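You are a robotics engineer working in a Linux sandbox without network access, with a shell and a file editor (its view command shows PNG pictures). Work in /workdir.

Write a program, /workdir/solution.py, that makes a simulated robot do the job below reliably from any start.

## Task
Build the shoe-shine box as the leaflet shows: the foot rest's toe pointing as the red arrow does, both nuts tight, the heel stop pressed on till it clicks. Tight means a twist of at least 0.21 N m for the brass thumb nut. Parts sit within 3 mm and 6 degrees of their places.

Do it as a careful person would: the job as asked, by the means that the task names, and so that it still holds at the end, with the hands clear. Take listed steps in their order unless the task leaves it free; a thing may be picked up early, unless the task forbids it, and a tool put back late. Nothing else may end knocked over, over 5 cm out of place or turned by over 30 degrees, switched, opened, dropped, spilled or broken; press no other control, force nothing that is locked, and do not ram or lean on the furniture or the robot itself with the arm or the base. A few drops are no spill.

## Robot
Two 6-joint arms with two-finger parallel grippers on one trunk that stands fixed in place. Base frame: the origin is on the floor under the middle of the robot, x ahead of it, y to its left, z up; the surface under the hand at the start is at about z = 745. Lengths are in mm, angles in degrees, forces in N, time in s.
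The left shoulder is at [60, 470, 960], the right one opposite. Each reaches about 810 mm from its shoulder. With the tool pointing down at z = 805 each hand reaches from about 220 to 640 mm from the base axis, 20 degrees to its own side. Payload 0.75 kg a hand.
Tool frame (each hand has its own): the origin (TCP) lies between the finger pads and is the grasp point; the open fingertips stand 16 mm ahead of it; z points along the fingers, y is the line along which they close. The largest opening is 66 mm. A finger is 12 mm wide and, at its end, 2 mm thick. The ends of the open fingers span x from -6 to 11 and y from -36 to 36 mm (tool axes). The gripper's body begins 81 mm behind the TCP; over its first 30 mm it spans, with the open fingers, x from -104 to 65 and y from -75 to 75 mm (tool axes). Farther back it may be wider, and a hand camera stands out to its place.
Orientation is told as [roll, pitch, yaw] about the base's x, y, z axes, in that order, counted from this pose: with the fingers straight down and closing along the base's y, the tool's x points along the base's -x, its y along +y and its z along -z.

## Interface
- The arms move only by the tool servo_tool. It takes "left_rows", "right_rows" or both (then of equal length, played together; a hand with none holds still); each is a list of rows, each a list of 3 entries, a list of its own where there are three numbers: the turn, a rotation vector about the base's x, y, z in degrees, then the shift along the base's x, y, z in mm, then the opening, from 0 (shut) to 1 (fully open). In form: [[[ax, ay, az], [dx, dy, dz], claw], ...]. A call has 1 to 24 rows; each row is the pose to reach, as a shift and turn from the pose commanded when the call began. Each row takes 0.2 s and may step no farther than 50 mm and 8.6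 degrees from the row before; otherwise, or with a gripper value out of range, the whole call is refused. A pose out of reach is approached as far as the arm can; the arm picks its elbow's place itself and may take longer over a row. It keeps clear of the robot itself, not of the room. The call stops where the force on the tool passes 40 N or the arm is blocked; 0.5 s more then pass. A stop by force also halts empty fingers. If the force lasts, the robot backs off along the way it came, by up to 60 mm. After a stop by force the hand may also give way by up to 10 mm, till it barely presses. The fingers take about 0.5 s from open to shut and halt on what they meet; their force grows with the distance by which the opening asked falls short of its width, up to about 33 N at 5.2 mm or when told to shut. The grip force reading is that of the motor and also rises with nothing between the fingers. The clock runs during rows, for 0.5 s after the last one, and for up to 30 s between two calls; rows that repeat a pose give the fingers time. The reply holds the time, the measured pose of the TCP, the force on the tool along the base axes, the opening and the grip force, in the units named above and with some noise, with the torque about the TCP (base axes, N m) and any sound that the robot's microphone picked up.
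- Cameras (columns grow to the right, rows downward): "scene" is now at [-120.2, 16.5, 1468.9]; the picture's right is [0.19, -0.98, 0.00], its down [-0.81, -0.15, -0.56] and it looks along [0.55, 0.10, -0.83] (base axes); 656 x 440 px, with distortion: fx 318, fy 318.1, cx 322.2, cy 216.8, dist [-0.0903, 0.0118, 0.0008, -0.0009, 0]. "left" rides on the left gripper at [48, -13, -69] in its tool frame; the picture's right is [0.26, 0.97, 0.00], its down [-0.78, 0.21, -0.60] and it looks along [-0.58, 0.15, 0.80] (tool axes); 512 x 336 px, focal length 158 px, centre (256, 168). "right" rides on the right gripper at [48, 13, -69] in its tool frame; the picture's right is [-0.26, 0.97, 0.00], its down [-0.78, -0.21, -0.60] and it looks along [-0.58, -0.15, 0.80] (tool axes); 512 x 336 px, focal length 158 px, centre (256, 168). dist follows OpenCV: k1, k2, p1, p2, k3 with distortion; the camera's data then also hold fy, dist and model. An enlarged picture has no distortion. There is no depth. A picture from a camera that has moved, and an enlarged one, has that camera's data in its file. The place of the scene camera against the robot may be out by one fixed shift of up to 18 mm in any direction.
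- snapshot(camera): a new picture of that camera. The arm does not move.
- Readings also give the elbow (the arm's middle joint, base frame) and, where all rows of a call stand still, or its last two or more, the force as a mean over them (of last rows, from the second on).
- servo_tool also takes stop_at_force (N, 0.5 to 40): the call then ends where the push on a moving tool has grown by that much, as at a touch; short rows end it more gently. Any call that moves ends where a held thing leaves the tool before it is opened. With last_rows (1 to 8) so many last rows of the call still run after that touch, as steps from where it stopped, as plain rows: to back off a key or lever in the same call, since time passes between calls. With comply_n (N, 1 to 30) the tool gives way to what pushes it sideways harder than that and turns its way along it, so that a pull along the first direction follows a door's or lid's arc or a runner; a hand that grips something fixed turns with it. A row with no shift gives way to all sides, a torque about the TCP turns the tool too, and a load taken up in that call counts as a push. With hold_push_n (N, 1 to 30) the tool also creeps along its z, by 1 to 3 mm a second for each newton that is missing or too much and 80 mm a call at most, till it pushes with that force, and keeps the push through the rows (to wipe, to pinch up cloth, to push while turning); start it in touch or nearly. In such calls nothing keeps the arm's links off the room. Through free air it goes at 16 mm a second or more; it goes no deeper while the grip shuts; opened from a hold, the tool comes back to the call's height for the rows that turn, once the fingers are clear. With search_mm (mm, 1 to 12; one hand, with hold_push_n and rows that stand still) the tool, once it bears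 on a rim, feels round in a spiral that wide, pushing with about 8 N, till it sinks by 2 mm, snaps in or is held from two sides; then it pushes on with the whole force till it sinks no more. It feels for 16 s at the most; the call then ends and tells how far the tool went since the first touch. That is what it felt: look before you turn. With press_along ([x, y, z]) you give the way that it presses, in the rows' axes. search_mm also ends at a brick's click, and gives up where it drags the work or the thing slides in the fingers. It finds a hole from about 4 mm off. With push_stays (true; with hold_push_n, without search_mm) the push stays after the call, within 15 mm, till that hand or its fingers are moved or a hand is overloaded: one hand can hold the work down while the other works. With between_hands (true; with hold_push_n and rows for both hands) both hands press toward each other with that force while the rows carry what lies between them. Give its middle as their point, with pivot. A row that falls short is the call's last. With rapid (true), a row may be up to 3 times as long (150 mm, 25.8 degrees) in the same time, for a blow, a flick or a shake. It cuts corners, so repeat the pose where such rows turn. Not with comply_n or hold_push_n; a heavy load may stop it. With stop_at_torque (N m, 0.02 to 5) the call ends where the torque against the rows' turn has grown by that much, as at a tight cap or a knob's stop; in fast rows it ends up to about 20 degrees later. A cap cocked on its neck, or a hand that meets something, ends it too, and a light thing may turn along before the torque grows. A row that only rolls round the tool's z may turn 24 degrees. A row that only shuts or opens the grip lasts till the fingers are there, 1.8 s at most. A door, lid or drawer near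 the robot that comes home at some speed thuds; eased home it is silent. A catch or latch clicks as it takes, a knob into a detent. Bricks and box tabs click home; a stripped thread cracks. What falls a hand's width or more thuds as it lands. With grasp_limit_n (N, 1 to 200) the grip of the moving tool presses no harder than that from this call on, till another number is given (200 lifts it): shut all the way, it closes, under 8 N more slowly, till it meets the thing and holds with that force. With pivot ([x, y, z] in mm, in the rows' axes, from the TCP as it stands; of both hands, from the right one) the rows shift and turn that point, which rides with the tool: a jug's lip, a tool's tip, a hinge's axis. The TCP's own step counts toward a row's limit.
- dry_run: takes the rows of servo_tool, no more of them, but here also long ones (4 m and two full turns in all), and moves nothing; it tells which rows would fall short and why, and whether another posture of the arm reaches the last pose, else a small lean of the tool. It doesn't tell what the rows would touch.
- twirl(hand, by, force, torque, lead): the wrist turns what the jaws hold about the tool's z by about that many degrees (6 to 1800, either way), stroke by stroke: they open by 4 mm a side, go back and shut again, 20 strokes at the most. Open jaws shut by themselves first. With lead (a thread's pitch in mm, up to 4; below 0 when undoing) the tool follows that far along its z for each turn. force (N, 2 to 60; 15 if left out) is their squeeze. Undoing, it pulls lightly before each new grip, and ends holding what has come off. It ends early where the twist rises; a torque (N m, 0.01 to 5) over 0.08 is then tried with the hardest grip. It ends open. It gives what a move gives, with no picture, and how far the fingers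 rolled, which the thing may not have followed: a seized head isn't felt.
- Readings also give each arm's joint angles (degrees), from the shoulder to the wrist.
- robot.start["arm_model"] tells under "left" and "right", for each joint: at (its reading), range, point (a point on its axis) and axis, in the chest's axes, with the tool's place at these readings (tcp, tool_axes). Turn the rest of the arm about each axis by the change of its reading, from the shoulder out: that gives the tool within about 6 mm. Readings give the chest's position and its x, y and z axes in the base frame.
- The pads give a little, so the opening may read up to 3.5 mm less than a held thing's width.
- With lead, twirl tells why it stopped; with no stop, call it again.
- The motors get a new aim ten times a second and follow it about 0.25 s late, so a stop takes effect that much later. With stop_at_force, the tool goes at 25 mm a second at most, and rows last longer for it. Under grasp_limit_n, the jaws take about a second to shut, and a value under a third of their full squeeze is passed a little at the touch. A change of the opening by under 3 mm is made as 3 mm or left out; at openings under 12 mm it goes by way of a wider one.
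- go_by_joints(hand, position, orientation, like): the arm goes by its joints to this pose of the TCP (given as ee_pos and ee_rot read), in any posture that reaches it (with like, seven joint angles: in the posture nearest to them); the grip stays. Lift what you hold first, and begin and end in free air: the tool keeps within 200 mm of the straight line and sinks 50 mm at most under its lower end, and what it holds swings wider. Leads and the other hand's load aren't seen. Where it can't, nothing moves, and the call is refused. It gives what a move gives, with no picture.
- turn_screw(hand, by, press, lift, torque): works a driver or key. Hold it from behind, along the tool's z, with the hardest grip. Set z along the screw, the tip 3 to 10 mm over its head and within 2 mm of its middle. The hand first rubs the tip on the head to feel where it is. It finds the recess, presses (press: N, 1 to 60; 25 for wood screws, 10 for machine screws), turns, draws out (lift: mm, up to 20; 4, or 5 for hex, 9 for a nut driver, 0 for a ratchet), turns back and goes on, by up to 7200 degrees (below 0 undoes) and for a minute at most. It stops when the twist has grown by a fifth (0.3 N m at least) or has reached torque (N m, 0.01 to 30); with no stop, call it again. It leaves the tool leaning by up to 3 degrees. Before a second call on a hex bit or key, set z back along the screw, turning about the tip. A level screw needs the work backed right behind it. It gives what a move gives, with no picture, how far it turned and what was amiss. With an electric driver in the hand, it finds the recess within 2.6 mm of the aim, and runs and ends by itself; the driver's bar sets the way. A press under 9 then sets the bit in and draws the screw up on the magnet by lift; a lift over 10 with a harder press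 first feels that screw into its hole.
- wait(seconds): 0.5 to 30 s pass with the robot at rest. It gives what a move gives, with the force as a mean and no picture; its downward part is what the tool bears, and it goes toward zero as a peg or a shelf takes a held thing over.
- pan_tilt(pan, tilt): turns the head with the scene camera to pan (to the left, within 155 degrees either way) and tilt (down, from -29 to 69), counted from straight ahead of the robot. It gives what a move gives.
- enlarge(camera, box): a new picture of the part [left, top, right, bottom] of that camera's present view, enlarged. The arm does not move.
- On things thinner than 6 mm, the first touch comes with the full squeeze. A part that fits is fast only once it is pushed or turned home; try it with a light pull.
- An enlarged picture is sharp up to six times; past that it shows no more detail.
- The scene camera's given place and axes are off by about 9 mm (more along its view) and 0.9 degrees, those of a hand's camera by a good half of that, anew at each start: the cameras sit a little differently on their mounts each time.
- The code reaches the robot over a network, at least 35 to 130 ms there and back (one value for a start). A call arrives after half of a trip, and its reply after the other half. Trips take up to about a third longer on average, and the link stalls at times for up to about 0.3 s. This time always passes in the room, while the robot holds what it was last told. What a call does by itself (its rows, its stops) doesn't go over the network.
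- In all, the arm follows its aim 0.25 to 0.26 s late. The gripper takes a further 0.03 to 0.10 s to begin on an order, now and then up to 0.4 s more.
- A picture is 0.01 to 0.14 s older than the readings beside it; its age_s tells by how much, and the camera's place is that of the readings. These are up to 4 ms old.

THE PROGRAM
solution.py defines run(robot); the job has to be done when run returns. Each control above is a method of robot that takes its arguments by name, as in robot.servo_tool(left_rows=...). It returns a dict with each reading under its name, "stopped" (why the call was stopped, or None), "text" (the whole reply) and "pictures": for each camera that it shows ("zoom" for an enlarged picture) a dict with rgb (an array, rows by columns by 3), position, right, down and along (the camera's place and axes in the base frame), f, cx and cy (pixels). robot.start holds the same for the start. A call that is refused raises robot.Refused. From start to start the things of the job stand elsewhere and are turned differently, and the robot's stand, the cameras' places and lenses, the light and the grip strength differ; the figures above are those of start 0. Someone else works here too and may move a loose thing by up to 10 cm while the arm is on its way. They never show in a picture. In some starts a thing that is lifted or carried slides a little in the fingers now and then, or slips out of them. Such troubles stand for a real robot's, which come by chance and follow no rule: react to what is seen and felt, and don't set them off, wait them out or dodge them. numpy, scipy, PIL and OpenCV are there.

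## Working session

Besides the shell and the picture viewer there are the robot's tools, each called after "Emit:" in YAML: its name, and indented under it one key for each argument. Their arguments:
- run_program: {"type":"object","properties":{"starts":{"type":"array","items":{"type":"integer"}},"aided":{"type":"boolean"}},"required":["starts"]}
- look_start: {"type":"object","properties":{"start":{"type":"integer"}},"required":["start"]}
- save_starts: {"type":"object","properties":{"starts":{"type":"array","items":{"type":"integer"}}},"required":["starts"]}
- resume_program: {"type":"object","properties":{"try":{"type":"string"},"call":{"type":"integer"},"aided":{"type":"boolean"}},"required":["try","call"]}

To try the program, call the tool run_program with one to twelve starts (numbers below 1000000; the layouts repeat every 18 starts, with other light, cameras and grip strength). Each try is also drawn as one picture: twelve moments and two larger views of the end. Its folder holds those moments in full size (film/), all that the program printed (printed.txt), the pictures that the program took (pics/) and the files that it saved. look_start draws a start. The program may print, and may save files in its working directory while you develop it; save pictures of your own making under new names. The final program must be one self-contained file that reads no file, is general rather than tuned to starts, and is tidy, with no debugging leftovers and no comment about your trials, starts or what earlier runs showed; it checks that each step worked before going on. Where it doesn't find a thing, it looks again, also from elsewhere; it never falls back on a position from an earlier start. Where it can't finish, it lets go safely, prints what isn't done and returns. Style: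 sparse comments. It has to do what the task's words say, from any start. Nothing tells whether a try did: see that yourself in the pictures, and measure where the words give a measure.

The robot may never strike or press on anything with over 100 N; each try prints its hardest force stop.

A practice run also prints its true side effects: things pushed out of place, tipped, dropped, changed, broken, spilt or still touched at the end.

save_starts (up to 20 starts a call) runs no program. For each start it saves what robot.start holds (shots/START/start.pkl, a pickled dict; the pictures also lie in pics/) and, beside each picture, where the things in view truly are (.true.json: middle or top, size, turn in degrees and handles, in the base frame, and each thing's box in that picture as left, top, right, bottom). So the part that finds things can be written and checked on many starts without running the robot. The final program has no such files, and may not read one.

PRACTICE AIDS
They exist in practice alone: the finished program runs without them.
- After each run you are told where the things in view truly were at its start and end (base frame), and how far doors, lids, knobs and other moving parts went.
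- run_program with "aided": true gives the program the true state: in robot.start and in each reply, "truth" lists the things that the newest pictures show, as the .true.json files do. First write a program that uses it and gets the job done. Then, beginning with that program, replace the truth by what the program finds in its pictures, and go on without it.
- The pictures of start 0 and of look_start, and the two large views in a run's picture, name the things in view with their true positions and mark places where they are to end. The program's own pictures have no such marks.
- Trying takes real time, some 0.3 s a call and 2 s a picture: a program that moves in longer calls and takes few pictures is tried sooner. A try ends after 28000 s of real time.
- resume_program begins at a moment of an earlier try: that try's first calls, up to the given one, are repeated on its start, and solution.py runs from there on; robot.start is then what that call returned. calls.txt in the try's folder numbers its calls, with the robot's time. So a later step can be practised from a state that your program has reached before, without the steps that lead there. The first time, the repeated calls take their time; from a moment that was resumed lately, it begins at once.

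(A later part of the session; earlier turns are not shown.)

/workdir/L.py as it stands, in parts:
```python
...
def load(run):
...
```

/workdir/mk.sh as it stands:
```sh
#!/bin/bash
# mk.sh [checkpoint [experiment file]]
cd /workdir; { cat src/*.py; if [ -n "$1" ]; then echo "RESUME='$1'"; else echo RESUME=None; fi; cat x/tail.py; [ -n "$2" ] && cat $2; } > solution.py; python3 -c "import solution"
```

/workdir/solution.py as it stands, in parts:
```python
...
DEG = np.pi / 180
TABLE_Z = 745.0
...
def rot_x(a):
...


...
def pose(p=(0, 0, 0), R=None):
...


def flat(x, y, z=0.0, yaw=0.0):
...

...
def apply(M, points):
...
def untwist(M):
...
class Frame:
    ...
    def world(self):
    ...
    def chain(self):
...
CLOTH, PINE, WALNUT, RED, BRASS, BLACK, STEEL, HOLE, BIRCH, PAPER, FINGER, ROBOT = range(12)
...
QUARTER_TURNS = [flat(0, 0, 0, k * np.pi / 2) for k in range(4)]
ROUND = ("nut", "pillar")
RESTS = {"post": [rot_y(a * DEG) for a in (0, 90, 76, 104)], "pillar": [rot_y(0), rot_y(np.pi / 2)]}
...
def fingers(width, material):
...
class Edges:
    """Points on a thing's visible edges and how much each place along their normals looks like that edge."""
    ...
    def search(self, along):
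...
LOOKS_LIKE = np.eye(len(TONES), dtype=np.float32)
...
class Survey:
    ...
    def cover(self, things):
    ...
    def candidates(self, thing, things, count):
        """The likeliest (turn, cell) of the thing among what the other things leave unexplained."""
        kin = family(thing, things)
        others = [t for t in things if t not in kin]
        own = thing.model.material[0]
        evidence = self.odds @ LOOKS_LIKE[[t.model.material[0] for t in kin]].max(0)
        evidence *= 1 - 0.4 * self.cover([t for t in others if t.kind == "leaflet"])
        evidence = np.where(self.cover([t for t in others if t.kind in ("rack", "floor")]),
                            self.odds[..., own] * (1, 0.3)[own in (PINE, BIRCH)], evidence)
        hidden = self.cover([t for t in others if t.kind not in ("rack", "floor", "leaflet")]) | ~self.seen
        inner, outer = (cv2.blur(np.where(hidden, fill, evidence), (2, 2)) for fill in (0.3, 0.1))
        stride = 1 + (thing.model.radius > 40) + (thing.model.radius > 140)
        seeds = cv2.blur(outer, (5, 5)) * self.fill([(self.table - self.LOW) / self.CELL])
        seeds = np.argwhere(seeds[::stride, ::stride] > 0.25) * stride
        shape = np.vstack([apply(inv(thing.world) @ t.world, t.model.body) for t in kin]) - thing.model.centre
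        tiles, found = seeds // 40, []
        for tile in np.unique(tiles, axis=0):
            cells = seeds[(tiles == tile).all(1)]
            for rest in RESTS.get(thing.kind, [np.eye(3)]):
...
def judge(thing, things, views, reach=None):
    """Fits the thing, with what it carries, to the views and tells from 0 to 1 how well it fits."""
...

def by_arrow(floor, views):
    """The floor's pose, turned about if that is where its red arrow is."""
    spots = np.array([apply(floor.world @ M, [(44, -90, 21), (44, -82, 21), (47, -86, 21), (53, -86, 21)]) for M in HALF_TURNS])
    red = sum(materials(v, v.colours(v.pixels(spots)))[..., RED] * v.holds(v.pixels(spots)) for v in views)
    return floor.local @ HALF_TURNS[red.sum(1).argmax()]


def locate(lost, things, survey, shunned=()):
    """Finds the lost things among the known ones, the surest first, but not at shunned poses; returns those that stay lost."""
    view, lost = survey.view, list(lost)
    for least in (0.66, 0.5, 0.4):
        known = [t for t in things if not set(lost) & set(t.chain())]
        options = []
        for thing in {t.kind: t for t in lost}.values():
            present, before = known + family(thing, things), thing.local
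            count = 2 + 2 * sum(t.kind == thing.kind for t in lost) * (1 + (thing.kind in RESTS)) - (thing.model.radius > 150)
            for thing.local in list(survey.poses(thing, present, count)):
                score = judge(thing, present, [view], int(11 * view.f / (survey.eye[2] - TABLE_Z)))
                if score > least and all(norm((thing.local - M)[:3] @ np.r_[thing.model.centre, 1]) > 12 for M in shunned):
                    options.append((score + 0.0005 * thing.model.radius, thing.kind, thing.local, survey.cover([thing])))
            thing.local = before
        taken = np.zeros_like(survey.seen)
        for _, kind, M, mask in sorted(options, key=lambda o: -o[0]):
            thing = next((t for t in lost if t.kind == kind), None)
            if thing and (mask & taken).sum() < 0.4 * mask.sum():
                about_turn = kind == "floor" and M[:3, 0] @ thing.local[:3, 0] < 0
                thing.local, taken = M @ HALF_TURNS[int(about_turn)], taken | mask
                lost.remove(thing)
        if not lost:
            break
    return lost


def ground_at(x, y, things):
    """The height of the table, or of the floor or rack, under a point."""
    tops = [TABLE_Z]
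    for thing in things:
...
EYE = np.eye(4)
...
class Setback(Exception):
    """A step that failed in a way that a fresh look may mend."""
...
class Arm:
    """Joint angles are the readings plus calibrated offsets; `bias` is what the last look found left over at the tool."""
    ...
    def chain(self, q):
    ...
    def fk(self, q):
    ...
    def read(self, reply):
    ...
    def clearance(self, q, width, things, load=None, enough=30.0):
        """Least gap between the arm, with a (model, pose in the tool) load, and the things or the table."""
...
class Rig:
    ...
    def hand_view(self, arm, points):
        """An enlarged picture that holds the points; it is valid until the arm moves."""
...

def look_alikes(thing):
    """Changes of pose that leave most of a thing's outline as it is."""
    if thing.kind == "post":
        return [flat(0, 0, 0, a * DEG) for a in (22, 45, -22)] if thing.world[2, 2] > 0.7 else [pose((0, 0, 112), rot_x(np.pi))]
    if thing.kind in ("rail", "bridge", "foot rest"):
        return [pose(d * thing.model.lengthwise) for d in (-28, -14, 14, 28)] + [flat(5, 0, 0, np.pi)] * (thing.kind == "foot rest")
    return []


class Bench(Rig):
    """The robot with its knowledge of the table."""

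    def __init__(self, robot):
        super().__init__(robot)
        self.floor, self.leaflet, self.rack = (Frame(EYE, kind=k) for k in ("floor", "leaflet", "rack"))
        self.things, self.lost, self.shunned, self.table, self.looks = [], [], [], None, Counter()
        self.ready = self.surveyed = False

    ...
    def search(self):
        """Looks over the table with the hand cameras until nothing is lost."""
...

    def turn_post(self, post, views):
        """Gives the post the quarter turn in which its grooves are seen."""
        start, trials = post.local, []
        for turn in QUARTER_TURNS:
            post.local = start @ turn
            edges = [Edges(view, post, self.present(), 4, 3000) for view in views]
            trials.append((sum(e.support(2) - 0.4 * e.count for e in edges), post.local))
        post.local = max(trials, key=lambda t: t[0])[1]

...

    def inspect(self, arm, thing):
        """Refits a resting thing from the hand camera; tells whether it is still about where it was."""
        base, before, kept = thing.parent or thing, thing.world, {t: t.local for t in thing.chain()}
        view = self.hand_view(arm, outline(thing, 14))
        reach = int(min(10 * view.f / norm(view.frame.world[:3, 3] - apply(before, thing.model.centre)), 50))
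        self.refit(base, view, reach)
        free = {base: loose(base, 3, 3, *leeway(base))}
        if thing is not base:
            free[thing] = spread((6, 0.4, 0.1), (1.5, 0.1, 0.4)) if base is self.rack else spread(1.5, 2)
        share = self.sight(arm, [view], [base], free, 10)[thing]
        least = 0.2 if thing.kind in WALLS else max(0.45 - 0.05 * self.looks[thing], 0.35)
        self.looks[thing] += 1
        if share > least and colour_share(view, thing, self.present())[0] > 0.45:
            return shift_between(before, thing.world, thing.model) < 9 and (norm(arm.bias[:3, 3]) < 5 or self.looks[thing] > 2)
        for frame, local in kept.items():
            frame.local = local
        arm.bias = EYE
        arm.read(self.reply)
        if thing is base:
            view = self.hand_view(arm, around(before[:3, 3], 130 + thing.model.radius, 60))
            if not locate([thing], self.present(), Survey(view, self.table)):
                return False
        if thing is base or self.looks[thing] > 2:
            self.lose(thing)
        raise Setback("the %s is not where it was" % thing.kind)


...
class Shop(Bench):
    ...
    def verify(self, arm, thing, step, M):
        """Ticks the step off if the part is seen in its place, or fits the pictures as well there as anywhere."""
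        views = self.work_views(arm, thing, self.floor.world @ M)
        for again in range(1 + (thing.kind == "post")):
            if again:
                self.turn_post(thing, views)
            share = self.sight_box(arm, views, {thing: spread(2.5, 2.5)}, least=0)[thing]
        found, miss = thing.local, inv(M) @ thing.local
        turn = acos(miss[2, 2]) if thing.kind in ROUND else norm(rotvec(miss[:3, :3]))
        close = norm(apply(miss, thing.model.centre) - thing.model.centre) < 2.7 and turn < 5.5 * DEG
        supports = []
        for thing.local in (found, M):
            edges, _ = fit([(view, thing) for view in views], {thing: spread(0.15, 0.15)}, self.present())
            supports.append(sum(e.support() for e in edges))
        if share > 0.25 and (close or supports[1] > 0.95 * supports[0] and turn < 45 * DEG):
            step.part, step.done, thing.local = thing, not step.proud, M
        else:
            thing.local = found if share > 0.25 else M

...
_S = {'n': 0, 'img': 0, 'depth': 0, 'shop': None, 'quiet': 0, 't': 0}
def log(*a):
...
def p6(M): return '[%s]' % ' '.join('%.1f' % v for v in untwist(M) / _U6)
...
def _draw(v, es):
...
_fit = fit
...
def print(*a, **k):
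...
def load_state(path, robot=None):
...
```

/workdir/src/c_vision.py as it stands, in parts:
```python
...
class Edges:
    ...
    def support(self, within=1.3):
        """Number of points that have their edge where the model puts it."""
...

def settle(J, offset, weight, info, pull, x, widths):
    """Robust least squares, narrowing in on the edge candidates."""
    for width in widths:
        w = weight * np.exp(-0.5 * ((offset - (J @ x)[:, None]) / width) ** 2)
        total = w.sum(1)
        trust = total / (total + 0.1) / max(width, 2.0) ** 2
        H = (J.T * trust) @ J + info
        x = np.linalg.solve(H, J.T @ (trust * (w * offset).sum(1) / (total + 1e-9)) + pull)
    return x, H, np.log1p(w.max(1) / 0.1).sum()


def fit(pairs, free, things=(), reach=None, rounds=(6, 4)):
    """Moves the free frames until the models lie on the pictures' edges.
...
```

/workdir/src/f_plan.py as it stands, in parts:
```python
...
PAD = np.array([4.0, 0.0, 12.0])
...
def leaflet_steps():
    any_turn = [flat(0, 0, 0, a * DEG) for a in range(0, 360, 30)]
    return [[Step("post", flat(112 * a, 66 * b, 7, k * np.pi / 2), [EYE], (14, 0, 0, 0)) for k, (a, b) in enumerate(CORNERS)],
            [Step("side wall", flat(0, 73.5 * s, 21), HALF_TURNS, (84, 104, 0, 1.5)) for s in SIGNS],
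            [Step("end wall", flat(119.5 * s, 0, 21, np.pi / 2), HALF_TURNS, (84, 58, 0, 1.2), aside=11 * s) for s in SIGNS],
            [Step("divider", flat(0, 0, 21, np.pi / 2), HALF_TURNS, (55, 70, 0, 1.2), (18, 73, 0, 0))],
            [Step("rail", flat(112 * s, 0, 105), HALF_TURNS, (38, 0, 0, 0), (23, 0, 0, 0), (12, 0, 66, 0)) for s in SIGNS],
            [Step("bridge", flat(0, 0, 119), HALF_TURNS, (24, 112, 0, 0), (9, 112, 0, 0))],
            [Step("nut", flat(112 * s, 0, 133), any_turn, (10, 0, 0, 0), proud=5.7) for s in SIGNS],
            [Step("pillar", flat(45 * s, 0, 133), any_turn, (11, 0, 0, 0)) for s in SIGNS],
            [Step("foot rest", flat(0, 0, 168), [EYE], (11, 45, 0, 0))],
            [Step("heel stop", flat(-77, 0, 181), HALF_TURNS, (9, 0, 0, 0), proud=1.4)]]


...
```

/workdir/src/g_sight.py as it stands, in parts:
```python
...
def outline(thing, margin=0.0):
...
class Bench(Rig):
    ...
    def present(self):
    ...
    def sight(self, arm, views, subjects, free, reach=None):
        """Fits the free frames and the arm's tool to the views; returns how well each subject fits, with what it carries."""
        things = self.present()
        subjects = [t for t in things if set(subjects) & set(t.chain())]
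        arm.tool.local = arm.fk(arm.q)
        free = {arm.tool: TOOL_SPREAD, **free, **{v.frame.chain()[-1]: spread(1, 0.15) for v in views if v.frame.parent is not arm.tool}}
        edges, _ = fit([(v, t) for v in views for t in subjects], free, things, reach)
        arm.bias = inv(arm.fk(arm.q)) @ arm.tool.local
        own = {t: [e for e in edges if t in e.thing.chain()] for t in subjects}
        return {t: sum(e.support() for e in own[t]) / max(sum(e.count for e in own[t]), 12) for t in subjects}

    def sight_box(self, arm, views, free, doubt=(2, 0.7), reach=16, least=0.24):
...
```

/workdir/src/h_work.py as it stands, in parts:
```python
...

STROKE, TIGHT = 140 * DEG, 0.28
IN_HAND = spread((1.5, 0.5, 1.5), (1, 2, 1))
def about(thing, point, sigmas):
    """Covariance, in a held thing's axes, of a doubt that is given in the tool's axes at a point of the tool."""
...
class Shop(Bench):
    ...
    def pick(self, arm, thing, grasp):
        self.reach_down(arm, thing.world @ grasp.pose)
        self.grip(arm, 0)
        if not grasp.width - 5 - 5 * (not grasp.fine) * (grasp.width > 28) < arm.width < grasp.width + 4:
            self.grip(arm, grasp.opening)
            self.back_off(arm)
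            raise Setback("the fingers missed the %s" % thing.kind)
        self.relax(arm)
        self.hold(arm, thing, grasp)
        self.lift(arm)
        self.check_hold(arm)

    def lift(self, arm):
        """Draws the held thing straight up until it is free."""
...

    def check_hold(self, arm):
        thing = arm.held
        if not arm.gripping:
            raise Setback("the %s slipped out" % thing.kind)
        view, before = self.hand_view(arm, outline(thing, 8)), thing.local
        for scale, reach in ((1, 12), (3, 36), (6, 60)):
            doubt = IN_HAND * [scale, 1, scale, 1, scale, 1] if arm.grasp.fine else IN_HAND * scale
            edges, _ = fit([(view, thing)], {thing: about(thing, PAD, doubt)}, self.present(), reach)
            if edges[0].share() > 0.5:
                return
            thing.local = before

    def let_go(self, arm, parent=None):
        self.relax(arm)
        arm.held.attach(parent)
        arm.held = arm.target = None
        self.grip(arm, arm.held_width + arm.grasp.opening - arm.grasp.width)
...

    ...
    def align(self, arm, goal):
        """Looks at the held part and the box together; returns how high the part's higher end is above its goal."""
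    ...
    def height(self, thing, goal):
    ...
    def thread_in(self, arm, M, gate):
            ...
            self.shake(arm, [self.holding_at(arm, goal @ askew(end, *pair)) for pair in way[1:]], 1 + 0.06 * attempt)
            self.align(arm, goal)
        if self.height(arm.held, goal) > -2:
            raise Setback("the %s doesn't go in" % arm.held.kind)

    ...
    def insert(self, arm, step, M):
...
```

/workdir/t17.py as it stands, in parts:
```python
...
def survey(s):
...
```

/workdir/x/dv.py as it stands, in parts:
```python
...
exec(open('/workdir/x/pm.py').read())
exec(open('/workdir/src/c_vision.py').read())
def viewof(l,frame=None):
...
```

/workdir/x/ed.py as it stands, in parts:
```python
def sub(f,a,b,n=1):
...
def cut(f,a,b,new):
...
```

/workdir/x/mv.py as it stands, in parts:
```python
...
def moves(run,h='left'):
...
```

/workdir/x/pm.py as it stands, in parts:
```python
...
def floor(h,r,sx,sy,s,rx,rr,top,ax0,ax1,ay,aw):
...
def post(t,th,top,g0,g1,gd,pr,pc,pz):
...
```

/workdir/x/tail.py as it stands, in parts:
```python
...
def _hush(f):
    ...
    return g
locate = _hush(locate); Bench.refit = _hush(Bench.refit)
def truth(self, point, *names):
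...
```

```bash
cd /workdir; cat x/ed.py; cp -r src /tmp/src_bak30; python3 - <<'E'
import sys; sys.path.insert(0,'x')
from ed import *
sub('src/f_plan.py','(55, 70, 0, 1.2), (18, 73, 0, 0))','(55, 70, 0, 0), (37, 70, 0, 1.2), (18, 73, 0, 0))')
sub('src/c_vision.py','''def settle(J, offset''','''def pooled(edges):
    return sum(e.support() for e in edges) / max(sum(e.count for e in edges), 12)


def settle(J, offset''')
sub('src/g_sight.py','''        own = {t: [e for e in edges if t in e.thing.chain()] for t in subjects}
        return {t: sum(e.support() for e in own[t]) / max(sum(e.count for e in own[t]), 12) for t in subjects}
''','''        return {t: pooled([e for e in edges if t in e.thing.chain()]) for t in subjects}
''')
cut('src/h_work.py','    def check_hold(self, arm):','    def let_go(','''    def check_hold(self, arm, views=()):
        """Refits the held part, which may have slid or turned in the fingers."""
        thing = arm.held
        if not arm.gripping:
            raise Setback("the %s slipped out" % thing.kind)
        views, before = views or [self.hand_view(arm, outline(thing, 8))], thing.local
        trials = [(0.25, before)]
        for scale, reach in ((1, 12), (3, 36), (6, 60)):
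            doubt = IN_HAND * [scale, 1, scale, 1, scale, 1] if arm.grasp.fine else IN_HAND * scale
            share = pooled(fit([(view, thing) for view in views], {thing: about(thing, PAD, doubt)}, self.present(), reach)[0])
            trials.append((share - 0.015 * scale, thing.local))
            thing.local = before
            if share > 0.55:
                break
        thing.local = max(trials, key=lambda t: t[0])[1]

''')
sub('src/h_work.py','''            self.check_hold(arm)
            self.sight_box(arm, views, {thing: about(thing, PAD, IN_HAND)})
''','''            self.check_hold(arm, views)
            if self.sight_box(arm, views, {thing: about(thing, PAD, IN_HAND)})[thing] < 0.18:
                raise Setback("the %s is not seen in the fingers" % thing.kind)
''')
sub('src/h_work.py','''            self.align(arm, goal)
        if self.height(arm.held, goal) > -2:''','''            if self.align(arm, goal) > 11:
                break
        if self.height(arm.held, goal) > -2:''')
sub('src/h_work.py','STROKE, TIGHT = 140 * DEG, 0.28','STROKE, TIGHT = 140 * DEG, 0.3')
E
grep -n "def cut" -A8 x/ed.py | head -12; ./mk.sh
cat > /tmp/t_div.py <<'E'
import sys; sys.path.insert(0,'/workdir')
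from solution import *
import solution as S
S._S['quiet']=1
for n in (312,319,326):
    pairs,free,things,reach=load_state('/workdir/runs/030_start1009/dump/%03d.pkl'%n)
    thing=[f for f in free if f.kind=='divider'][0]; floor=[f for f in free if f.kind=='floor'][0]
    views=list(dict.fromkeys(v for v,_ in pairs))
    es,_=S._fit(pairs,free,things,reach)
    print(n,'first',pooled([e for e in es if e.thing is thing]), S.p6(inv(floor.world)@thing.world))
    before=thing.local
    for scale, r in ((1, 12), (3, 36), (6, 60)):
        doubt = IN_HAND * [scale, 1, scale, 1, scale, 1]
        es=S._fit([(view, thing) for view in views], {thing: about(thing, PAD, doubt)}, things, r)[0]
        print(scale,'%.2f'%pooled(es),S.p6(inv(before)@thing.local), S.p6(inv(flat(0,0,21,-np.pi/2))@inv(floor.world)@thing.world))
        if n==312 and scale==6:
            cv2.imwrite('/workdir/v/a.png',np.hstack([cv2.resize(S._draw(v,es),(640,420)) for v in views]))
        thing.local=before
E
cd /tmp; OMP_NUM_THREADS=1 python3 t_div.py
```

```text
def sub(f,a,b,n=1):
    f='/workdir/'+(f if '/' in f else 'src/'+f+'.py');s=open(f).read(); assert a in s,(f,a); open(f,'w').write(s.replace(a,b,n))
def cut(f,a,b,new):
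    f='/workdir/'+(f if '/' in f else 'src/'+f+'.py');s=open(f).read();i=s.index(a);j=s.index(b,i+1) if b else len(s);open(f,'w').write(s[:i]+new+s[j:])
3:def cut(f,a,b,new):
4-    f='/workdir/'+(f if '/' in f else 'src/'+f+'.py');s=open(f).read();i=s.index(a);j=s.index(b,i+1) if b else len(s);open(f,'w').write(s[:i]+new+s[j:])
312 first 0.2248830399445942 [0.7 4.4 39.7 0.1 -2.7 -91.0]
1 0.22 [0.3 0.2 0.9 -0.1 -0.6 -0.0] [-4.1 0.8 19.6 1.7 -2.3 -1.0]
3 0.33 [10.1 -0.5 -1.8 -0.2 -12.5 2.3] [5.7 0.1 17.2 1.4 -14.2 1.1]
6 0.33 [10.3 -0.5 -1.8 -0.2 -12.5 2.3] [5.9 0.1 17.2 1.5 -14.3 1.1]
319 first 0.19229110315473127 [1.0 5.9 44.4 1.4 0.4 -90.7]
1 0.19 [-0.4 0.0 0.0 0.0 0.3 -0.1] [-6.3 1.0 23.4 0.6 1.5 -0.8]
3 0.33 [12.9 -0.7 -4.8 -0.5 -15.6 2.1] [6.9 0.2 18.3 0.0 -14.4 1.3]
6 0.33 [12.9 -0.7 -4.9 -0.5 -15.6 2.1] [6.9 0.2 18.3 0.0 -14.4 1.3]
326 first 0.12400792927571316 [1.7 5.5 50.1 3.6 2.3 -91.1]
1 0.13 [1.6 0.2 1.2 -0.2 -0.7 0.0] [-3.8 1.8 30.2 0.6 3.0 -1.1]
3 0.36 [16.9 -0.9 -8.4 -0.6 -18.3 2.1] [10.8 0.6 19.7 0.1 -14.5 0.8]
6 0.33 [18.4 -1.0 -8.7 -0.5 -19.1 2.4] [12.3 0.4 19.3 0.2 -15.4 1.1]
```

View /workdir/v/a.png

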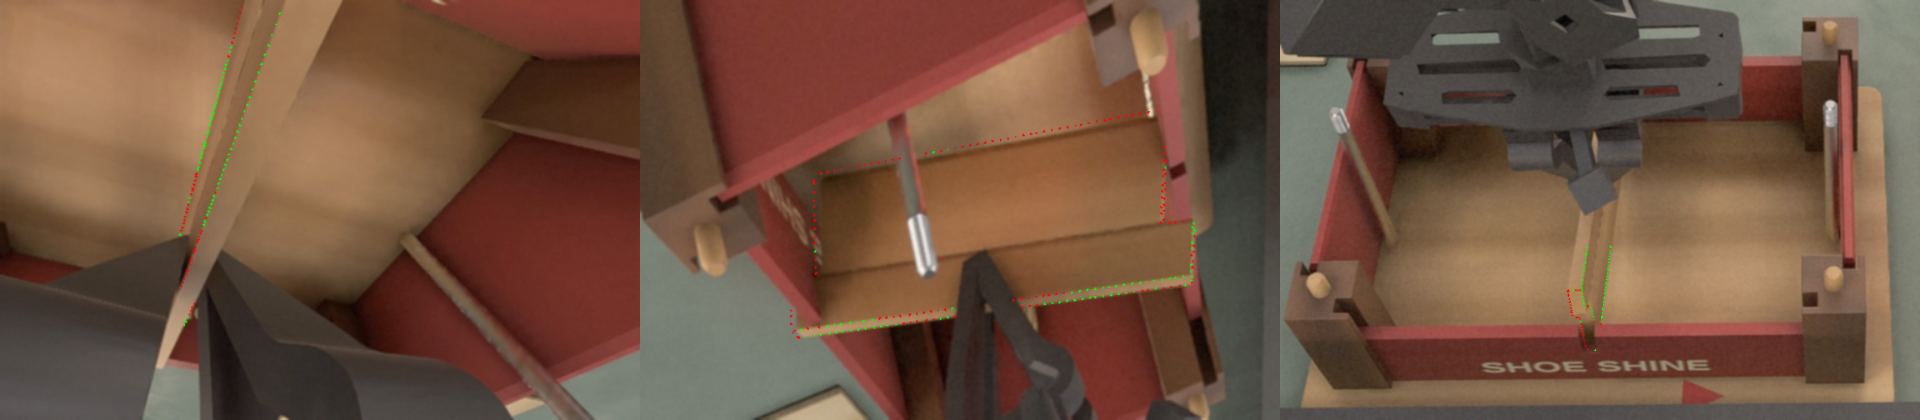

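```bash
cd /workdir; cat > /tmp/t_slide.py <<'E'
import sys,glob,re; sys.path.insert(0,'/workdir')
from solution import *
import solution as S
S._S['quiet']=1
runs=sys.argv[1:]
for run in runs:
  L=open('/workdir/runs/%s/log.txt'%run).read().split('\n')
  ns=[]
  for i,l in enumerate(L):
    if re.search(r' inspect . (bridge|rail|foot rest)\(',l):
        m=re.search(r'fit#(\d+)',L[i+1])
        if m: ns.append(int(m.group(1)))
  for n in ns:
    try: pairs,free,things,reach=load_state('/workdir/runs/%s/dump/%03d.pkl'%(run,n))
    except FileNotFoundError: continue
    view,thing=pairs[0]
    if thing.parent is not None: continue
    start=thing.local; out=[]
    r=int(min(10 * view.f / norm(view.frame.world[:3, 3] - apply(start, thing.model.centre)), 50))
    for change in [EYE]+look_alikes(thing):
        thing.local=start@change
        sc=judge(thing,things,[view],r)
        e=Edges(view,thing,things,4,3000)
        d=untwist(inv(start)@thing.local)
        out.append('%+.0f:%.2f/%.0f/%.0f'%(d[:3]@thing.model.lengthwise,sc,e.support(2)-0.4*e.count,e.support(2)-.6*e.count))
    print(run[4:],n,thing.kind[:4],' '.join(out))
E
cd /tmp; OMP_NUM_THREADS=1 python3 t_slide.py 030_start1010 030_start1030 030_start1019 027_start109 027_start119 027_start121 027_start134
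```

```text
start1010 267 brid +0:0.59/63/7 -31:0.73/68/14 -15:0.67/63/7 +26:0.57/122/64 +26:0.57/119/61
start1010 268 brid +0:0.56/54/-2 -31:0.71/67/10 -11:0.63/56/-0 +19:0.48/46/-13 +29:0.47/50/-6
start1010 287 rail +0:0.77/122/73 -22:0.71/51/-7 -18:0.72/63/8 +0:0.77/122/73 +25:0.52/53/7
start1010 351 floo +0:0.59/2/-4
start1010 352 floo +0:0.64/7/1
start1010 434 rail +0:0.75/127/79 -29:0.71/52/-8 -17:0.74/74/22 +0:0.75/127/79 +25:0.51/60/13
start1010 466 brid +0:0.53/33/-20 -27:0.60/27/-26 -11:0.55/21/-35 +11:0.51/39/-16 +29:0.43/29/-26
start1010 467 brid +2:0.42/-2/-57 -35:0.00/21/-35 -12:0.00/-0/-55 +16:0.39/-3/-59 +31:0.37/23/-32
start1010 468 brid -1:0.30/-4/-49 -29:0.33/-19/-72 -10:0.30/-15/-65 +14:0.28/-4/-48 +31:0.00/6/-36
start1010 469 brid -1:0.48/-1/-56 -30:0.00/17/-39 -18:0.00/4/-49 +20:0.39/-3/-58 +29:0.39/1/-55
start1010 470 brid +2:0.00/-26/-76 -34:0.00/-21/-74 -17:0.00/-39/-95 +18:0.00/-19/-65 +29:0.00/-19/-65
start1010 479 brid +0:0.60/135/77 -25:0.00/67/20 -1:0.59/128/72 +1:0.60/130/73 +21:0.58/62/5
start1010 499 brid +1:0.45/-10/-64 -28:0.38/-9/-59 -14:0.42/-10/-65 +10:0.49/-6/-58 +26:0.50/-22/-78
start1010 500 brid +3:0.36/-29/-87 -26:0.39/-47/-104 -13:0.38/-40/-97 +14:0.31/-42/-101 +23:0.30/-42/-101
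start1010 509 brid +0:0.24/-76/-128 -25:0.24/-71/-119 -20:0.25/-75/-125 +13:0.19/-82/-132 +28:0.17/-81/-129
start1010 510 brid +1:0.45/-12/-67 -25:0.42/-52/-128 -17:0.46/-9/-65 +9:0.38/-45/-112 +31:0.41/-6/-50
start1010 511 brid -5:0.51/-13/-63 -27:0.54/-11/-64 -11:0.51/-17/-68 +15:0.49/-10/-62 +22:0.47/-8/-60
start1010 512 brid +1:0.41/-33/-86 -28:0.41/-46/-104 -11:0.41/-39/-94 +13:0.39/-30/-82 +27:0.38/-27/-82
start1010 513 brid +0:0.24/-63/-119 -28:0.26/-76/-134 -15:0.26/-71/-127 +11:0.20/-72/-128 +29:0.15/-77/-136
start1030 272 rail +0:0.70/106/57 -31:0.65/37/-23 -18:0.68/56/5 +11:0.56/52/5 +26:0.47/41/-5
start1030 295 rail -0:0.67/95/46 -27:0.64/34/-25 -17:0.67/55/5 +14:0.52/49/2 +28:0.46/40/-5
start1030 333 brid +0:0.68/108/57 -32:0.66/58/1 -12:0.62/75/19 -0:0.68/110/58 +26:0.56/65/20
start1030 459 foot -0:0.84/336/201 -24:0.50/-6/-168 -12:0.63/125/-24 +12:0.64/150/21 +23:0.52/61/-63 +3:0.62/120/-31
start1019 322 rail -0:0.81/106/57 -25:0.71/48/-13 -17:0.71/53/-5 +12:0.65/62/14 +26:0.59/53/7
start1019 363 foot -0:0.77/380/231 -24:0.36/-19/-165 -12:0.54/148/3 +12:0.61/151/-0 +24:0.53/19/-128 +3:0.56/132/-2
start1019 366 rail -0:0.89/237/135 -25:0.67/77/-18 -18:0.71/101/3 +13:0.70/93/-11 +24:0.65/71/-34
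start1019 376 rail -0:0.87/121/70 -26:0.62/39/-10 -10:0.71/56/7 +18:0.71/63/6 +29:0.66/47/-14
start1019 405 brid +0:0.64/144/88 -27:0.64/77/21 -13:0.60/83/25 +10:0.57/95/48 +24:0.51/81/35
start1019 536 foot +0:0.79/366/225 -24:0.49/-25/-190 -12:0.61/121/-34 +12:0.57/163/24 +24:0.42/61/-76 +3:0.59/129/-24
```

```bash
cd /workdir; cat x/survey.py; ls runs | tr '\n' ' '
```

```text
"""survey.py [run ...]: first_survey on saved tiles against the truth"""
import sys,os,glob,json,pickle,time; sys.path.insert(0,os.environ.get('SOL','/workdir'))
import solution as S
from solution import *
S._S['quiet']=1; S.log=lambda *a:None
W=pickle.load(open('/workdir/x/worlds.pkl','rb'))
def pic(f): return dict(json.load(open(f[:-3]+'json')),rgb=np.clip(cv2.imread(f)[:,:,::-1]*float(os.environ.get('GAIN',1)),0,255).astype('u1'))
class B(Bench):
    def __init__(s,run):
        fs=sorted(glob.glob('/workdir/runs/%s/pics/*.png'%run)); k=[i for i,f in enumerate(fs) if f.endswith('_scene.png')][1]
        s.snap=pic(fs[k]); s.tiles=[pic(f) for f in fs[k+1:k+7]]
        s.robot=s; s.head=Frame(EYE); s.cloth=None; s.looks=Counter(); s.floor, s.leaflet, s.rack = (Frame(EYE, kind=k) for k in ("floor", "leaflet", "rack")); s.lost=[]
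    def sweep_both(s,*a): pass
    def pan_tilt(s,**k): pass
    def snapshot(s,**k): return dict(pictures=dict(scene=s.snap))
    def table_view(s): s.v=View(mosaic(s.tiles),s.head,s.cloth,[BASE_PLATE]); return s.v
for run in sys.argv[1:]:
    run=os.path.basename(run); b=B(run); t0=time.time(); b.first_survey(); T=W[int(run.split('start')[1])%18][0]
    G=[M for k,M in T if k=='floor'][0]@inv(b.floor.world); out=[]
    for t in b.things:
        if t.parent is None:
            if t in b.lost: out.append('%s LOST'%t.kind[:3]); continue
            d,M=min(((norm(apply(G@t.world,t.model.centre)-apply(M,t.model.centre)),M) for k,M in T if k==t.kind),key=lambda x:x[0],default=(0,G@t.world))
            flip=t.kind in('foot rest','rack') and (G@t.world)[:3,0]@M[:3,0]<0.9
            out.append('%s %s%s%s'%(t.kind[:3],'%.2f'%judge(t,b.present(),[b.v]) if t.kind!='leaflet' else '',' !%d'%d if d>9 else '',' FLIP' if flip else ''))
    print(run,'%.0fs'%(time.time()-t0),*out,flush=True)
002_start0 003_start0 003_start1 003_start12 003_start7 004_start0 005_start0 006_start0 006_start1 006_start10 006_start11 006_start2 006_start3 006_start4 006_start5 006_start6 006_start7 006_start8 006_start9 007_start12 007_start13 007_start14 007_start15 007_start16 007_start17 008_start0 008_start1 009_start1 010_start1 011_start0 012_start0 012_start4 013_start0 014_start0 015_start0 015_start2 016_start0 016_start14 016_start2 016_start4 017_start0 017_start14 017_start2 017_start4 018_start0 018_start14 018_start4 018_start5 018_start8 019_start14 020_start0 020_start4 020_start5 020_start8 021_start0 022_start0 023_start0 024_start0 025_start0 027_start109 027_start119 027_start121 027_start134 030_start1009 030_start1010 030_start1019 030_start1030 
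```

```bash
cd /workdir; python3 - <<'E'
import sys; sys.path.insert(0,'x')
from ed import *
cut('g_sight','def look_alikes(thing):','class Bench(Rig):','')
cut('g_sight','    def turn_post(self, post, views):','    def inspect(','')
sub('g_sight','''        self.refit(base, view, reach)
''','''        refit(base, self.present(), view, reach)
''')
sub('h_work','self.turn_post(thing, views)','turn_post(thing, self.present(), views)')
sub('d_find','def by_arrow(floor, views):','''def evidence(thing, things, views):
    """Edge points that are seen where the thing's pose puts them, less a share of all that should be."""
    return sum(e.support(2) - 0.4 * e.count for e in (Edges(view, thing, things, 4, 3000) for view in views))


def turn_post(post, things, views):
    """Gives the post the quarter turn in which its grooves are seen."""
    start, trials = post.local, []
    for turn in QUARTER_TURNS:
        post.local = start @ turn
        trials.append((evidence(post, things, views), post.local))
    post.local = max(trials, key=lambda t: t[0])[1]


def look_alikes(thing):
    """Changes of pose that leave most of a thing's outline as it is."""
    if thing.kind == "post":
        return [flat(0, 0, 0, a * DEG) for a in (22, 45, -22)] if thing.world[2, 2] > 0.7 else [pose((0, 0, 112), rot_x(np.pi))]
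    if thing.kind in LONG:
        return [pose(d * thing.model.lengthwise) for d in (-28, -14, 14, 28)] + [flat(5, 0, 0, np.pi)] * (thing.kind == "foot rest")
    return []


def refit(thing, things, view, reach):
    """Fits the thing from its present pose and from those that look much the same."""
    start, trials = thing.local, []
    for change in [EYE] + look_alikes(thing):
        thing.local = start @ change
        score = judge(thing, things, [view], reach)
        if thing.kind == "post":
            turn_post(thing, things, [view])
            score = judge(thing, things, [view], reach // 2)
        elif score:
            score = 1 + evidence(thing, things, [view]) / 1000
        trials.append((score + 0.015 * (change is EYE), thing.local))
    thing.local = max(trials, key=lambda t: t[0])[1]


def by_arrow(floor, views):''')
sub('d_find','''    view, lost = survey.view, list(lost)
''','''    view, sought, lost = survey.view, lost, list(lost)
    reach = int(11 * view.f / (survey.eye[2] - TABLE_Z))
''')
sub('d_find','judge(thing, present, [view], int(11 * view.f / (survey.eye[2] - TABLE_Z)))','judge(thing, present, [view], reach)')
sub('d_find','''        if not lost:
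            break
    return lost
''','''        if not lost:
            break
    known = [t for t in things if not set(lost) & set(t.chain())]
    for thing in sought:
        if thing.kind in LONG and thing not in lost:
            refit(thing, known, view, reach)
    return lost
''')
sub('b_parts','ROUND = ("nut", "pillar")','ROUND, LONG = ("nut", "pillar"), ("rail", "bridge", "foot rest")')
sub('d_find','''        evidence = self.odds @ LOOKS_LIKE''','''        odds = self.odds @ LOOKS_LIKE''')
sub('d_find','        evidence *= 1 - 0.4','        odds *= 1 - 0.4')
sub('d_find','''        evidence = np.where(self.cover([t for t in others if t.kind in ("rack", "floor")]),
                            self.odds[..., own] * (1, 0.3)[own in (PINE, BIRCH)], evidence)''','''        odds = np.where(self.cover([t for t in others if t.kind in ("rack", "floor")]),
                        self.odds[..., own] * (1, 0.3)[own in (PINE, BIRCH)], odds)''')
sub('d_find','np.where(hidden, fill, evidence)','np.where(hidden, fill, odds)')
sub('x/tail.py','Bench.refit = _hush(Bench.refit)','refit = _hush(refit)')
E
grep -n "refit\|turn_post" x/mock.py; ./mk.sh; mkdir -p /tmp/old; cat /tmp/src_bak30/*.py > /tmp/old/solution.py; echo RESUME=None >> /tmp/old/solution.py; sed 's/refit = _hush(refit)/Bench.refit = _hush(Bench.refit)/' x/tail.py >> /tmp/old/solution.py
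cd /tmp; export OMP_NUM_THREADS=1 OPENBLAS_NUM_THREADS=1; R=$(cd /workdir/runs; ls -d 006_* 007_* 027_* 030_*); (python3 /workdir/x/survey.py $R > /tmp/sv_new.txt 2>&1 &  SOL=/tmp/old python3 /workdir/x/survey.py $R > /tmp/sv_old.txt 2>&1; wait); for f in old new; do echo $f; grep -E '!|LOST|FLIP|Error' /tmp/sv_$f.txt | cut -c1-200; done; wc -l /tmp/sv_*.txt
```

```text
old
006_start1 20s flo 0.90 lea  rac 0.75 bri 0.76 foo 0.86 rai 0.88 rai 0.87 pos 0.80 pos 0.68 pos 0.65 !64 pos 0.55 !11 pil 0.82 pil 0.79 nut 0.74 nut 0.67 !11 hee 0.78
006_start2 15s flo 0.92 lea  rac 0.78 bri 0.83 foo 0.89 rai 0.90 rai 0.83 pos 0.80 pos 0.74 pos 0.58 !64 pos 0.56 pil 0.81 pil 0.82 nut 0.84 nut 0.85 hee 0.87
006_start3 20s flo 0.80 lea  rac 0.70 bri 0.74 foo 0.76 rai 0.84 rai 0.82 pos 0.64 pos 0.61 pos 0.59 pos 0.47 !22 pil 0.74 pil 0.72 nut 0.71 nut 0.68 hee 0.80
006_start4 20s flo 0.90 lea  rac 0.74 bri 0.82 foo 0.90 rai 0.89 rai 0.85 pos 0.71 !10 pos 0.71 pos 0.67 pos 0.65 pil 0.82 pil 0.78 nut 0.88 nut 0.80 hee 0.85
006_start5 20s flo 0.87 lea  rac 0.75 bri 0.89 foo 0.90 rai 0.95 rai 0.94 pos 0.85 pos 0.73 pos 0.73 !9 pos 0.72 pil 0.82 pil 0.81 nut 0.85 nut 0.84 hee 0.86
006_start7 14s flo 0.88 lea  rac 0.77 bri 0.80 foo 0.86 rai 0.89 rai 0.89 pos 0.76 pos 0.73 pos 0.55 !13 pos 0.52 pil 0.82 pil 0.74 nut 0.85 nut 0.77 hee 0.87
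007_start12 14s flo 0.88 lea  rac 0.76 bri 0.76 foo 0.85 rai 0.93 rai 0.92 pos 0.71 pos 0.70 pos 0.65 pos LOST pil 0.83 pil 0.82 nut 0.85 nut 0.81 hee 0.85
007_start16 16s flo 0.93 lea  rac 0.80 bri 0.93 foo 0.90 rai 0.95 rai 0.92 pos 0.73 pos 0.74 pos 0.68 pos 0.68 !9 pil 0.84 pil 0.83 nut 0.91 nut 0.90 hee 0.94
027_start109 15s flo 0.90 lea  rac 0.75 bri 0.82 foo 0.88 rai 0.95 rai 0.94 pos 0.85 pos 0.73 pos 0.67 pos LOST pil 0.88 pil 0.83 nut 0.88 !11 nut 0.87 hee 0.92
027_start134 15s flo 0.75 lea  rac 0.74 bri 0.62 foo 0.47 !9 rai 0.94 rai 0.86 pos 0.82 pos 0.82 pos 0.71 pos 0.70 pil 0.79 pil 0.74 nut 0.81 nut 0.72 hee 0.87
030_start1009 15s flo 0.91 lea  rac 0.74 bri 0.80 foo 0.90 rai 0.94 rai 0.93 pos 0.80 pos 0.66 pos 0.66 pos LOST pil 0.85 pil 0.79 nut 0.89 !11 nut 0.85 hee 0.89
030_start1030 16s flo 0.75 lea  rac 0.71 bri 0.66 foo 0.63 rai 0.87 rai 0.80 pos 0.74 !11 pos 0.73 pos 0.67 pos 0.65 pil 0.80 pil 0.72 nut 0.80 nut 0.74 hee 0.77
new
006_start1 22s flo 0.90 lea  rac 0.75 bri 0.76 foo 0.86 rai 0.88 rai 0.87 pos 0.80 pos 0.68 pos 0.65 !64 pos 0.55 !11 pil 0.82 pil 0.79 nut 0.74 nut 0.67 !11 hee 0.78
006_start2 16s flo 0.92 lea  rac 0.78 bri 0.83 foo 0.89 rai 0.90 rai 0.83 pos 0.80 pos 0.74 pos 0.58 !64 pos 0.56 pil 0.81 pil 0.82 nut 0.84 nut 0.85 hee 0.87
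006_start3 18s flo 0.80 lea  rac 0.70 bri 0.72 foo 0.76 rai 0.84 rai 0.83 pos 0.64 pos 0.61 pos 0.59 pos 0.47 !22 pil 0.74 pil 0.72 nut 0.71 nut 0.68 hee 0.80
006_start4 20s flo 0.90 lea  rac 0.74 bri 0.82 foo 0.90 rai 0.89 rai 0.85 pos 0.71 !10 pos 0.71 pos 0.67 pos 0.65 pil 0.82 pil 0.78 nut 0.88 nut 0.80 hee 0.85
006_start5 20s flo 0.87 lea  rac 0.75 bri 0.89 foo 0.91 rai 0.95 rai 0.94 pos 0.85 pos 0.73 pos 0.73 !9 pos 0.72 pil 0.82 pil 0.81 nut 0.85 nut 0.84 hee 0.86
006_start7 15s flo 0.88 lea  rac 0.77 bri 0.80 foo 0.86 rai 0.89 rai 0.89 pos 0.76 pos 0.73 pos 0.55 !13 pos 0.52 pil 0.82 pil 0.74 nut 0.85 nut 0.77 hee 0.87
007_start12 16s flo 0.88 lea  rac 0.76 bri 0.76 foo 0.85 rai 0.93 rai 0.92 pos 0.71 pos 0.70 pos 0.65 pos LOST pil 0.83 pil 0.82 nut 0.85 nut 0.81 hee 0.85
007_start16 14s flo 0.93 lea  rac 0.80 bri 0.93 foo 0.90 rai 0.95 rai 0.92 pos 0.73 pos 0.74 pos 0.68 pos 0.68 !9 pil 0.84 pil 0.83 nut 0.91 nut 0.90 hee 0.94
027_start109 21s flo 0.90 lea  rac 0.75 bri 0.82 foo 0.88 rai 0.95 rai 0.94 pos 0.85 pos 0.73 pos 0.67 pos LOST pil 0.88 pil 0.83 nut 0.88 !11 nut 0.87 hee 0.92
030_start1009 16s flo 0.91 lea  rac 0.74 bri 0.80 foo 0.90 rai 0.94 rai 0.93 pos 0.80 pos 0.66 pos 0.66 pos LOST pil 0.85 pil 0.79 nut 0.89 !11 nut 0.85 hee 0.89
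030_start1030 15s flo 0.75 lea  rac 0.71 bri 0.66 foo 0.63 rai 0.87 rai 0.80 pos 0.74 !11 pos 0.73 pos 0.67 pos 0.65 pil 0.80 pil 0.72 nut 0.80 nut 0.74 hee 0.77
  26 /tmp/sv_new.txt
  26 /tmp/sv_old.txt
  52 total
```

```bash
cd /workdir; grep -n -B7 -A2 "STOPPED" runs/030_start1010/log.txt | cut -c1-170 | sed -E 's/(post|side|end |divi):[0-9.]+\/[0-9]+ //g' | sed -n 1,60p
```

```text
1017- 814    fit#518 pill:0.80/112 | pill[0.5 0.6 -0.0 -0.0 -0.0 -3.3]
1018- 814    fit#519 nut:0.79/101 | nut[0.0 -0.0 0.0 -0.0 -0.0 0.1]
1019- 814    fit#520 nut:0.71/72 | nut[0.1 -0.2 0.0 0.0 -0.0 -1.1]
1020- 814    fit#521 heel:0.80/61 | heel[0.0 -0.1 0.0 -0.0 0.0 -0.0]
1021- 814    search t1452 c397
1022- 814  CK
1023- 814  approach R bridge(234.4 -505.8 744.9 y160.6 t0.0) g(-8.5 -0.0 17.8 y180.0 t24.0) t1452 c397
1024: 815   STOPPED servo_tool stopped in row 13 (right hand): the force on the tool passed its limit at 48 N (the readings are from after the stop); the commanded pose i
1025- 815  PRINT Setback: stopped in row 13 (right hand): the force on the tool passed its limit at 48 N (the readings are from after the stop); the commanded pose is now
1026- 815  recover t1462 c397
--
1036- 823    fit#527 pill:0.81/111 | pill[0.5 0.6 -0.0 -0.0 -0.0 -3.7]
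1037- 823    fit#528 nut:0.78/101 | nut[0.0 0.0 0.0 -0.0 -0.0 0.9]
1038- 823    fit#529 nut:0.71/72 | nut[0.0 -0.2 0.0 0.0 -0.0 -0.3]
1039- 823    fit#530 heel:0.79/61 | heel[-0.0 -0.1 0.0 -0.0 0.0 -0.1]
1040- 823    search t1466 c399
1041- 823  CK
1042- 823  approach R bridge(236.2 -505.5 744.8 y162.3 t0.1) g(-7.5 -0.0 18.7 y180.0 t18.0) t1466 c399
1043: 824   STOPPED servo_tool stopped in row 12 (right hand): the force on the tool passed its limit at 48 N (the readings are from after the stop); the commanded pose i
1044- 824  PRINT Setback: stopped in row 12 (right hand): the force on the tool passed its limit at 48 N (the readings are from after the stop); the commanded pose is now
1045- 824  recover t1471 c399
--
1055- 832    fit#536 pill:0.82/110 | pill[0.6 0.6 -0.0 -0.0 -0.0 -3.8]
1056- 832    fit#537 nut:0.78/101 | nut[0.0 0.0 0.0 -0.0 -0.0 0.6]
1057- 832    fit#538 nut:0.70/72 | nut[0.1 -0.2 0.0 0.0 -0.0 -1.1]
1058- 832    fit#539 heel:0.79/61 | heel[-0.0 -0.1 0.0 -0.0 0.0 -0.0]
1059- 832    search t1475 c401
1060- 832  CK
1061- 832  approach R bridge(236.2 -505.5 744.8 y162.3 t0.1) g(-7.5 -0.0 18.7 y180.0 t18.0) t1475 c402
1062: 833   STOPPED servo_tool stopped in row 12 (right hand): the force on the tool passed its limit at 44 N (the readings are from after the stop); the commanded pose i
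1063- 833  PRINT Setback: stopped in row 12 (right hand): the force on the tool passed its limit at 44 N (the readings are from after the stop); the commanded pose is now
1064- 833  recover t1481 c402
--
1074- 841    fit#545 pill:0.82/110 | pill[0.6 0.6 -0.0 -0.0 -0.0 -4.1]
1075- 841    fit#546 nut:0.78/101 | nut[0.1 0.0 0.0 -0.0 -0.0 1.0]
1076- 841    fit#547 nut:0.71/73 | nut[0.0 -0.2 0.0 0.0 -0.0 0.4]
1077- 841    fit#548 heel:0.79/61 | heel[-0.0 -0.1 0.0 -0.0 0.0 -0.0]
1078- 841    search t1485 c404
1079- 841  CK
1080- 841  approach R bridge(236.2 -505.5 744.8 y162.3 t0.1) g(-7.5 -0.0 18.7 y180.0 t18.0) t1485 c404
1081: 842   STOPPED servo_tool stopped in row 12 (right hand): the force on the tool passed its limit at 45 N (the readings are from after the stop); the commanded pose i
1082- 842  PRINT Setback: stopped in row 12 (right hand): the force on the tool passed its limit at 45 N (the readings are from after the stop); the commanded pose is now
1083- 842  recover t1491 c404
--
1093- 850    fit#554 pill:0.82/111 | pill[0.5 0.5 -0.0 -0.0 -0.0 -3.7]
1094- 850    fit#555 nut:0.75/101 | nut[0.2 0.1 0.0 -0.0 -0.0 1.5]
1095- 850    fit#556 nut:0.71/72 | nut[0.0 -0.2 0.0 0.0 -0.0 -0.5]
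1096- 850    fit#557 heel:0.80/61 | heel[0.0 -0.1 0.0 -0.0 0.0 -0.0]
1097- 850    search t1495 c406
1098- 850  CK
1099- 850  approach R bridge(236.5 -501.6 744.8 y163.2 t0.1) g(-7.5 -0.0 18.7 y180.0 t18.0) t1495 c406
1100: 851   STOPPED servo_tool stopped in row 13 (right hand): the force on the tool passed its limit at 42 N (the readings are from after the stop); the commanded pose i
1101- 851  PRINT Setback: stopped in row 13 (right hand): the force on the tool passed its limit at 42 N (the readings are from after the stop); the commanded pose is now
1102- 851  park L t1502 c406
```

```bash
cd /workdir; grep -A14 "^815 " runs/030_start1010/replies.txt | cut -c1-260 | grep -v left_; cat > /tmp/t_stop.py <<'E'
import sys,pickle; sys.path.insert(0,'/workdir')
from solution import *
import solution as S
f=open('/workdir/runs/030_start1010/moves.pkl','rb')
while True:
    try: d=pickle.load(f)
    except EOFError: break
    if 'right' in d and d['right']['n']==815:
        d=d['right']; a=Arm('right')
        print((d['aim0']/DEG).round(0))
        for q in d['track']: print((q/DEG).round(0), a.fk(q)[:3,3].round(0), (a.fk(q)@a.mount)[:3,3].round(0), '%.0f'%a.clearance(q,53,[],None,60))
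        print('r1',(d['r1']/DEG).round(0),a.fk(d['r1'])[:3,3], d['F'])
E
cd /tmp; python3 t_stop.py
```

```text
815 servo_tool {} time: 1461.5
right_ee_pos: [286.4, -540.8, 814.1]
right_ee_rot: [-2.8, 21.6, -20.7]
right_wrist_force: [-0.8, -2.0, 5.7]
right_mean force: [1.46, -8.57, 31.44]
right_wrist_torque: [0.11, -0.11, -0.04]
[-58. -18. 107.  -3.  89.   2.]
[-53. -14. 110.  -2.  86.   3.] [ 222. -696. 1034.] [ 209. -649. 1103.] 60
[-48. -11. 112.  -2.  82.   3.] [ 243. -686. 1006.] [ 228. -643. 1077.] 60
[-44.  -7. 115.  -2.  79.   4.] [ 261. -672.  978.] [ 245. -633. 1051.] 60
[-40.  -4. 117.  -2.  76.   4.] [ 275. -655.  950.] [ 259. -619. 1025.] 60
[-35.  -1. 119.  -2.  73.   4.] [ 286. -636.  922.] [ 270. -603.  999.] 60
[-31.   3. 121.  -1.  70.   4.] [ 293. -614.  895.] [ 277. -584.  973.] 60
[-26.   6. 124.  -1.  67.   5.] [ 296. -592.  870.] [ 280. -565.  949.] 60
[-22.   9. 126.  -1.  64.   5.] [ 294. -568.  845.] [ 280. -544.  925.] 60
[-18.  12. 128.  -1.  60.   5.] [ 288. -546.  821.] [ 276. -523.  903.] 58
[-13.  16. 131.  -0.  57.   5.] [ 278. -524.  800.] [ 268. -503.  882.] 38
[-13.  16. 131.  -0.  57.   5.] [ 278. -524.  800.] [ 268. -503.  882.] 38
[-13.  16. 131.  -0.  57.   5.] [ 278. -524.  800.] [ 268. -503.  882.] 38
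r1 [-16.  14. 129.  -1.  59.   5.] [ 286.41 -540.8   814.11] [-0.8 -2.   5.7]
```

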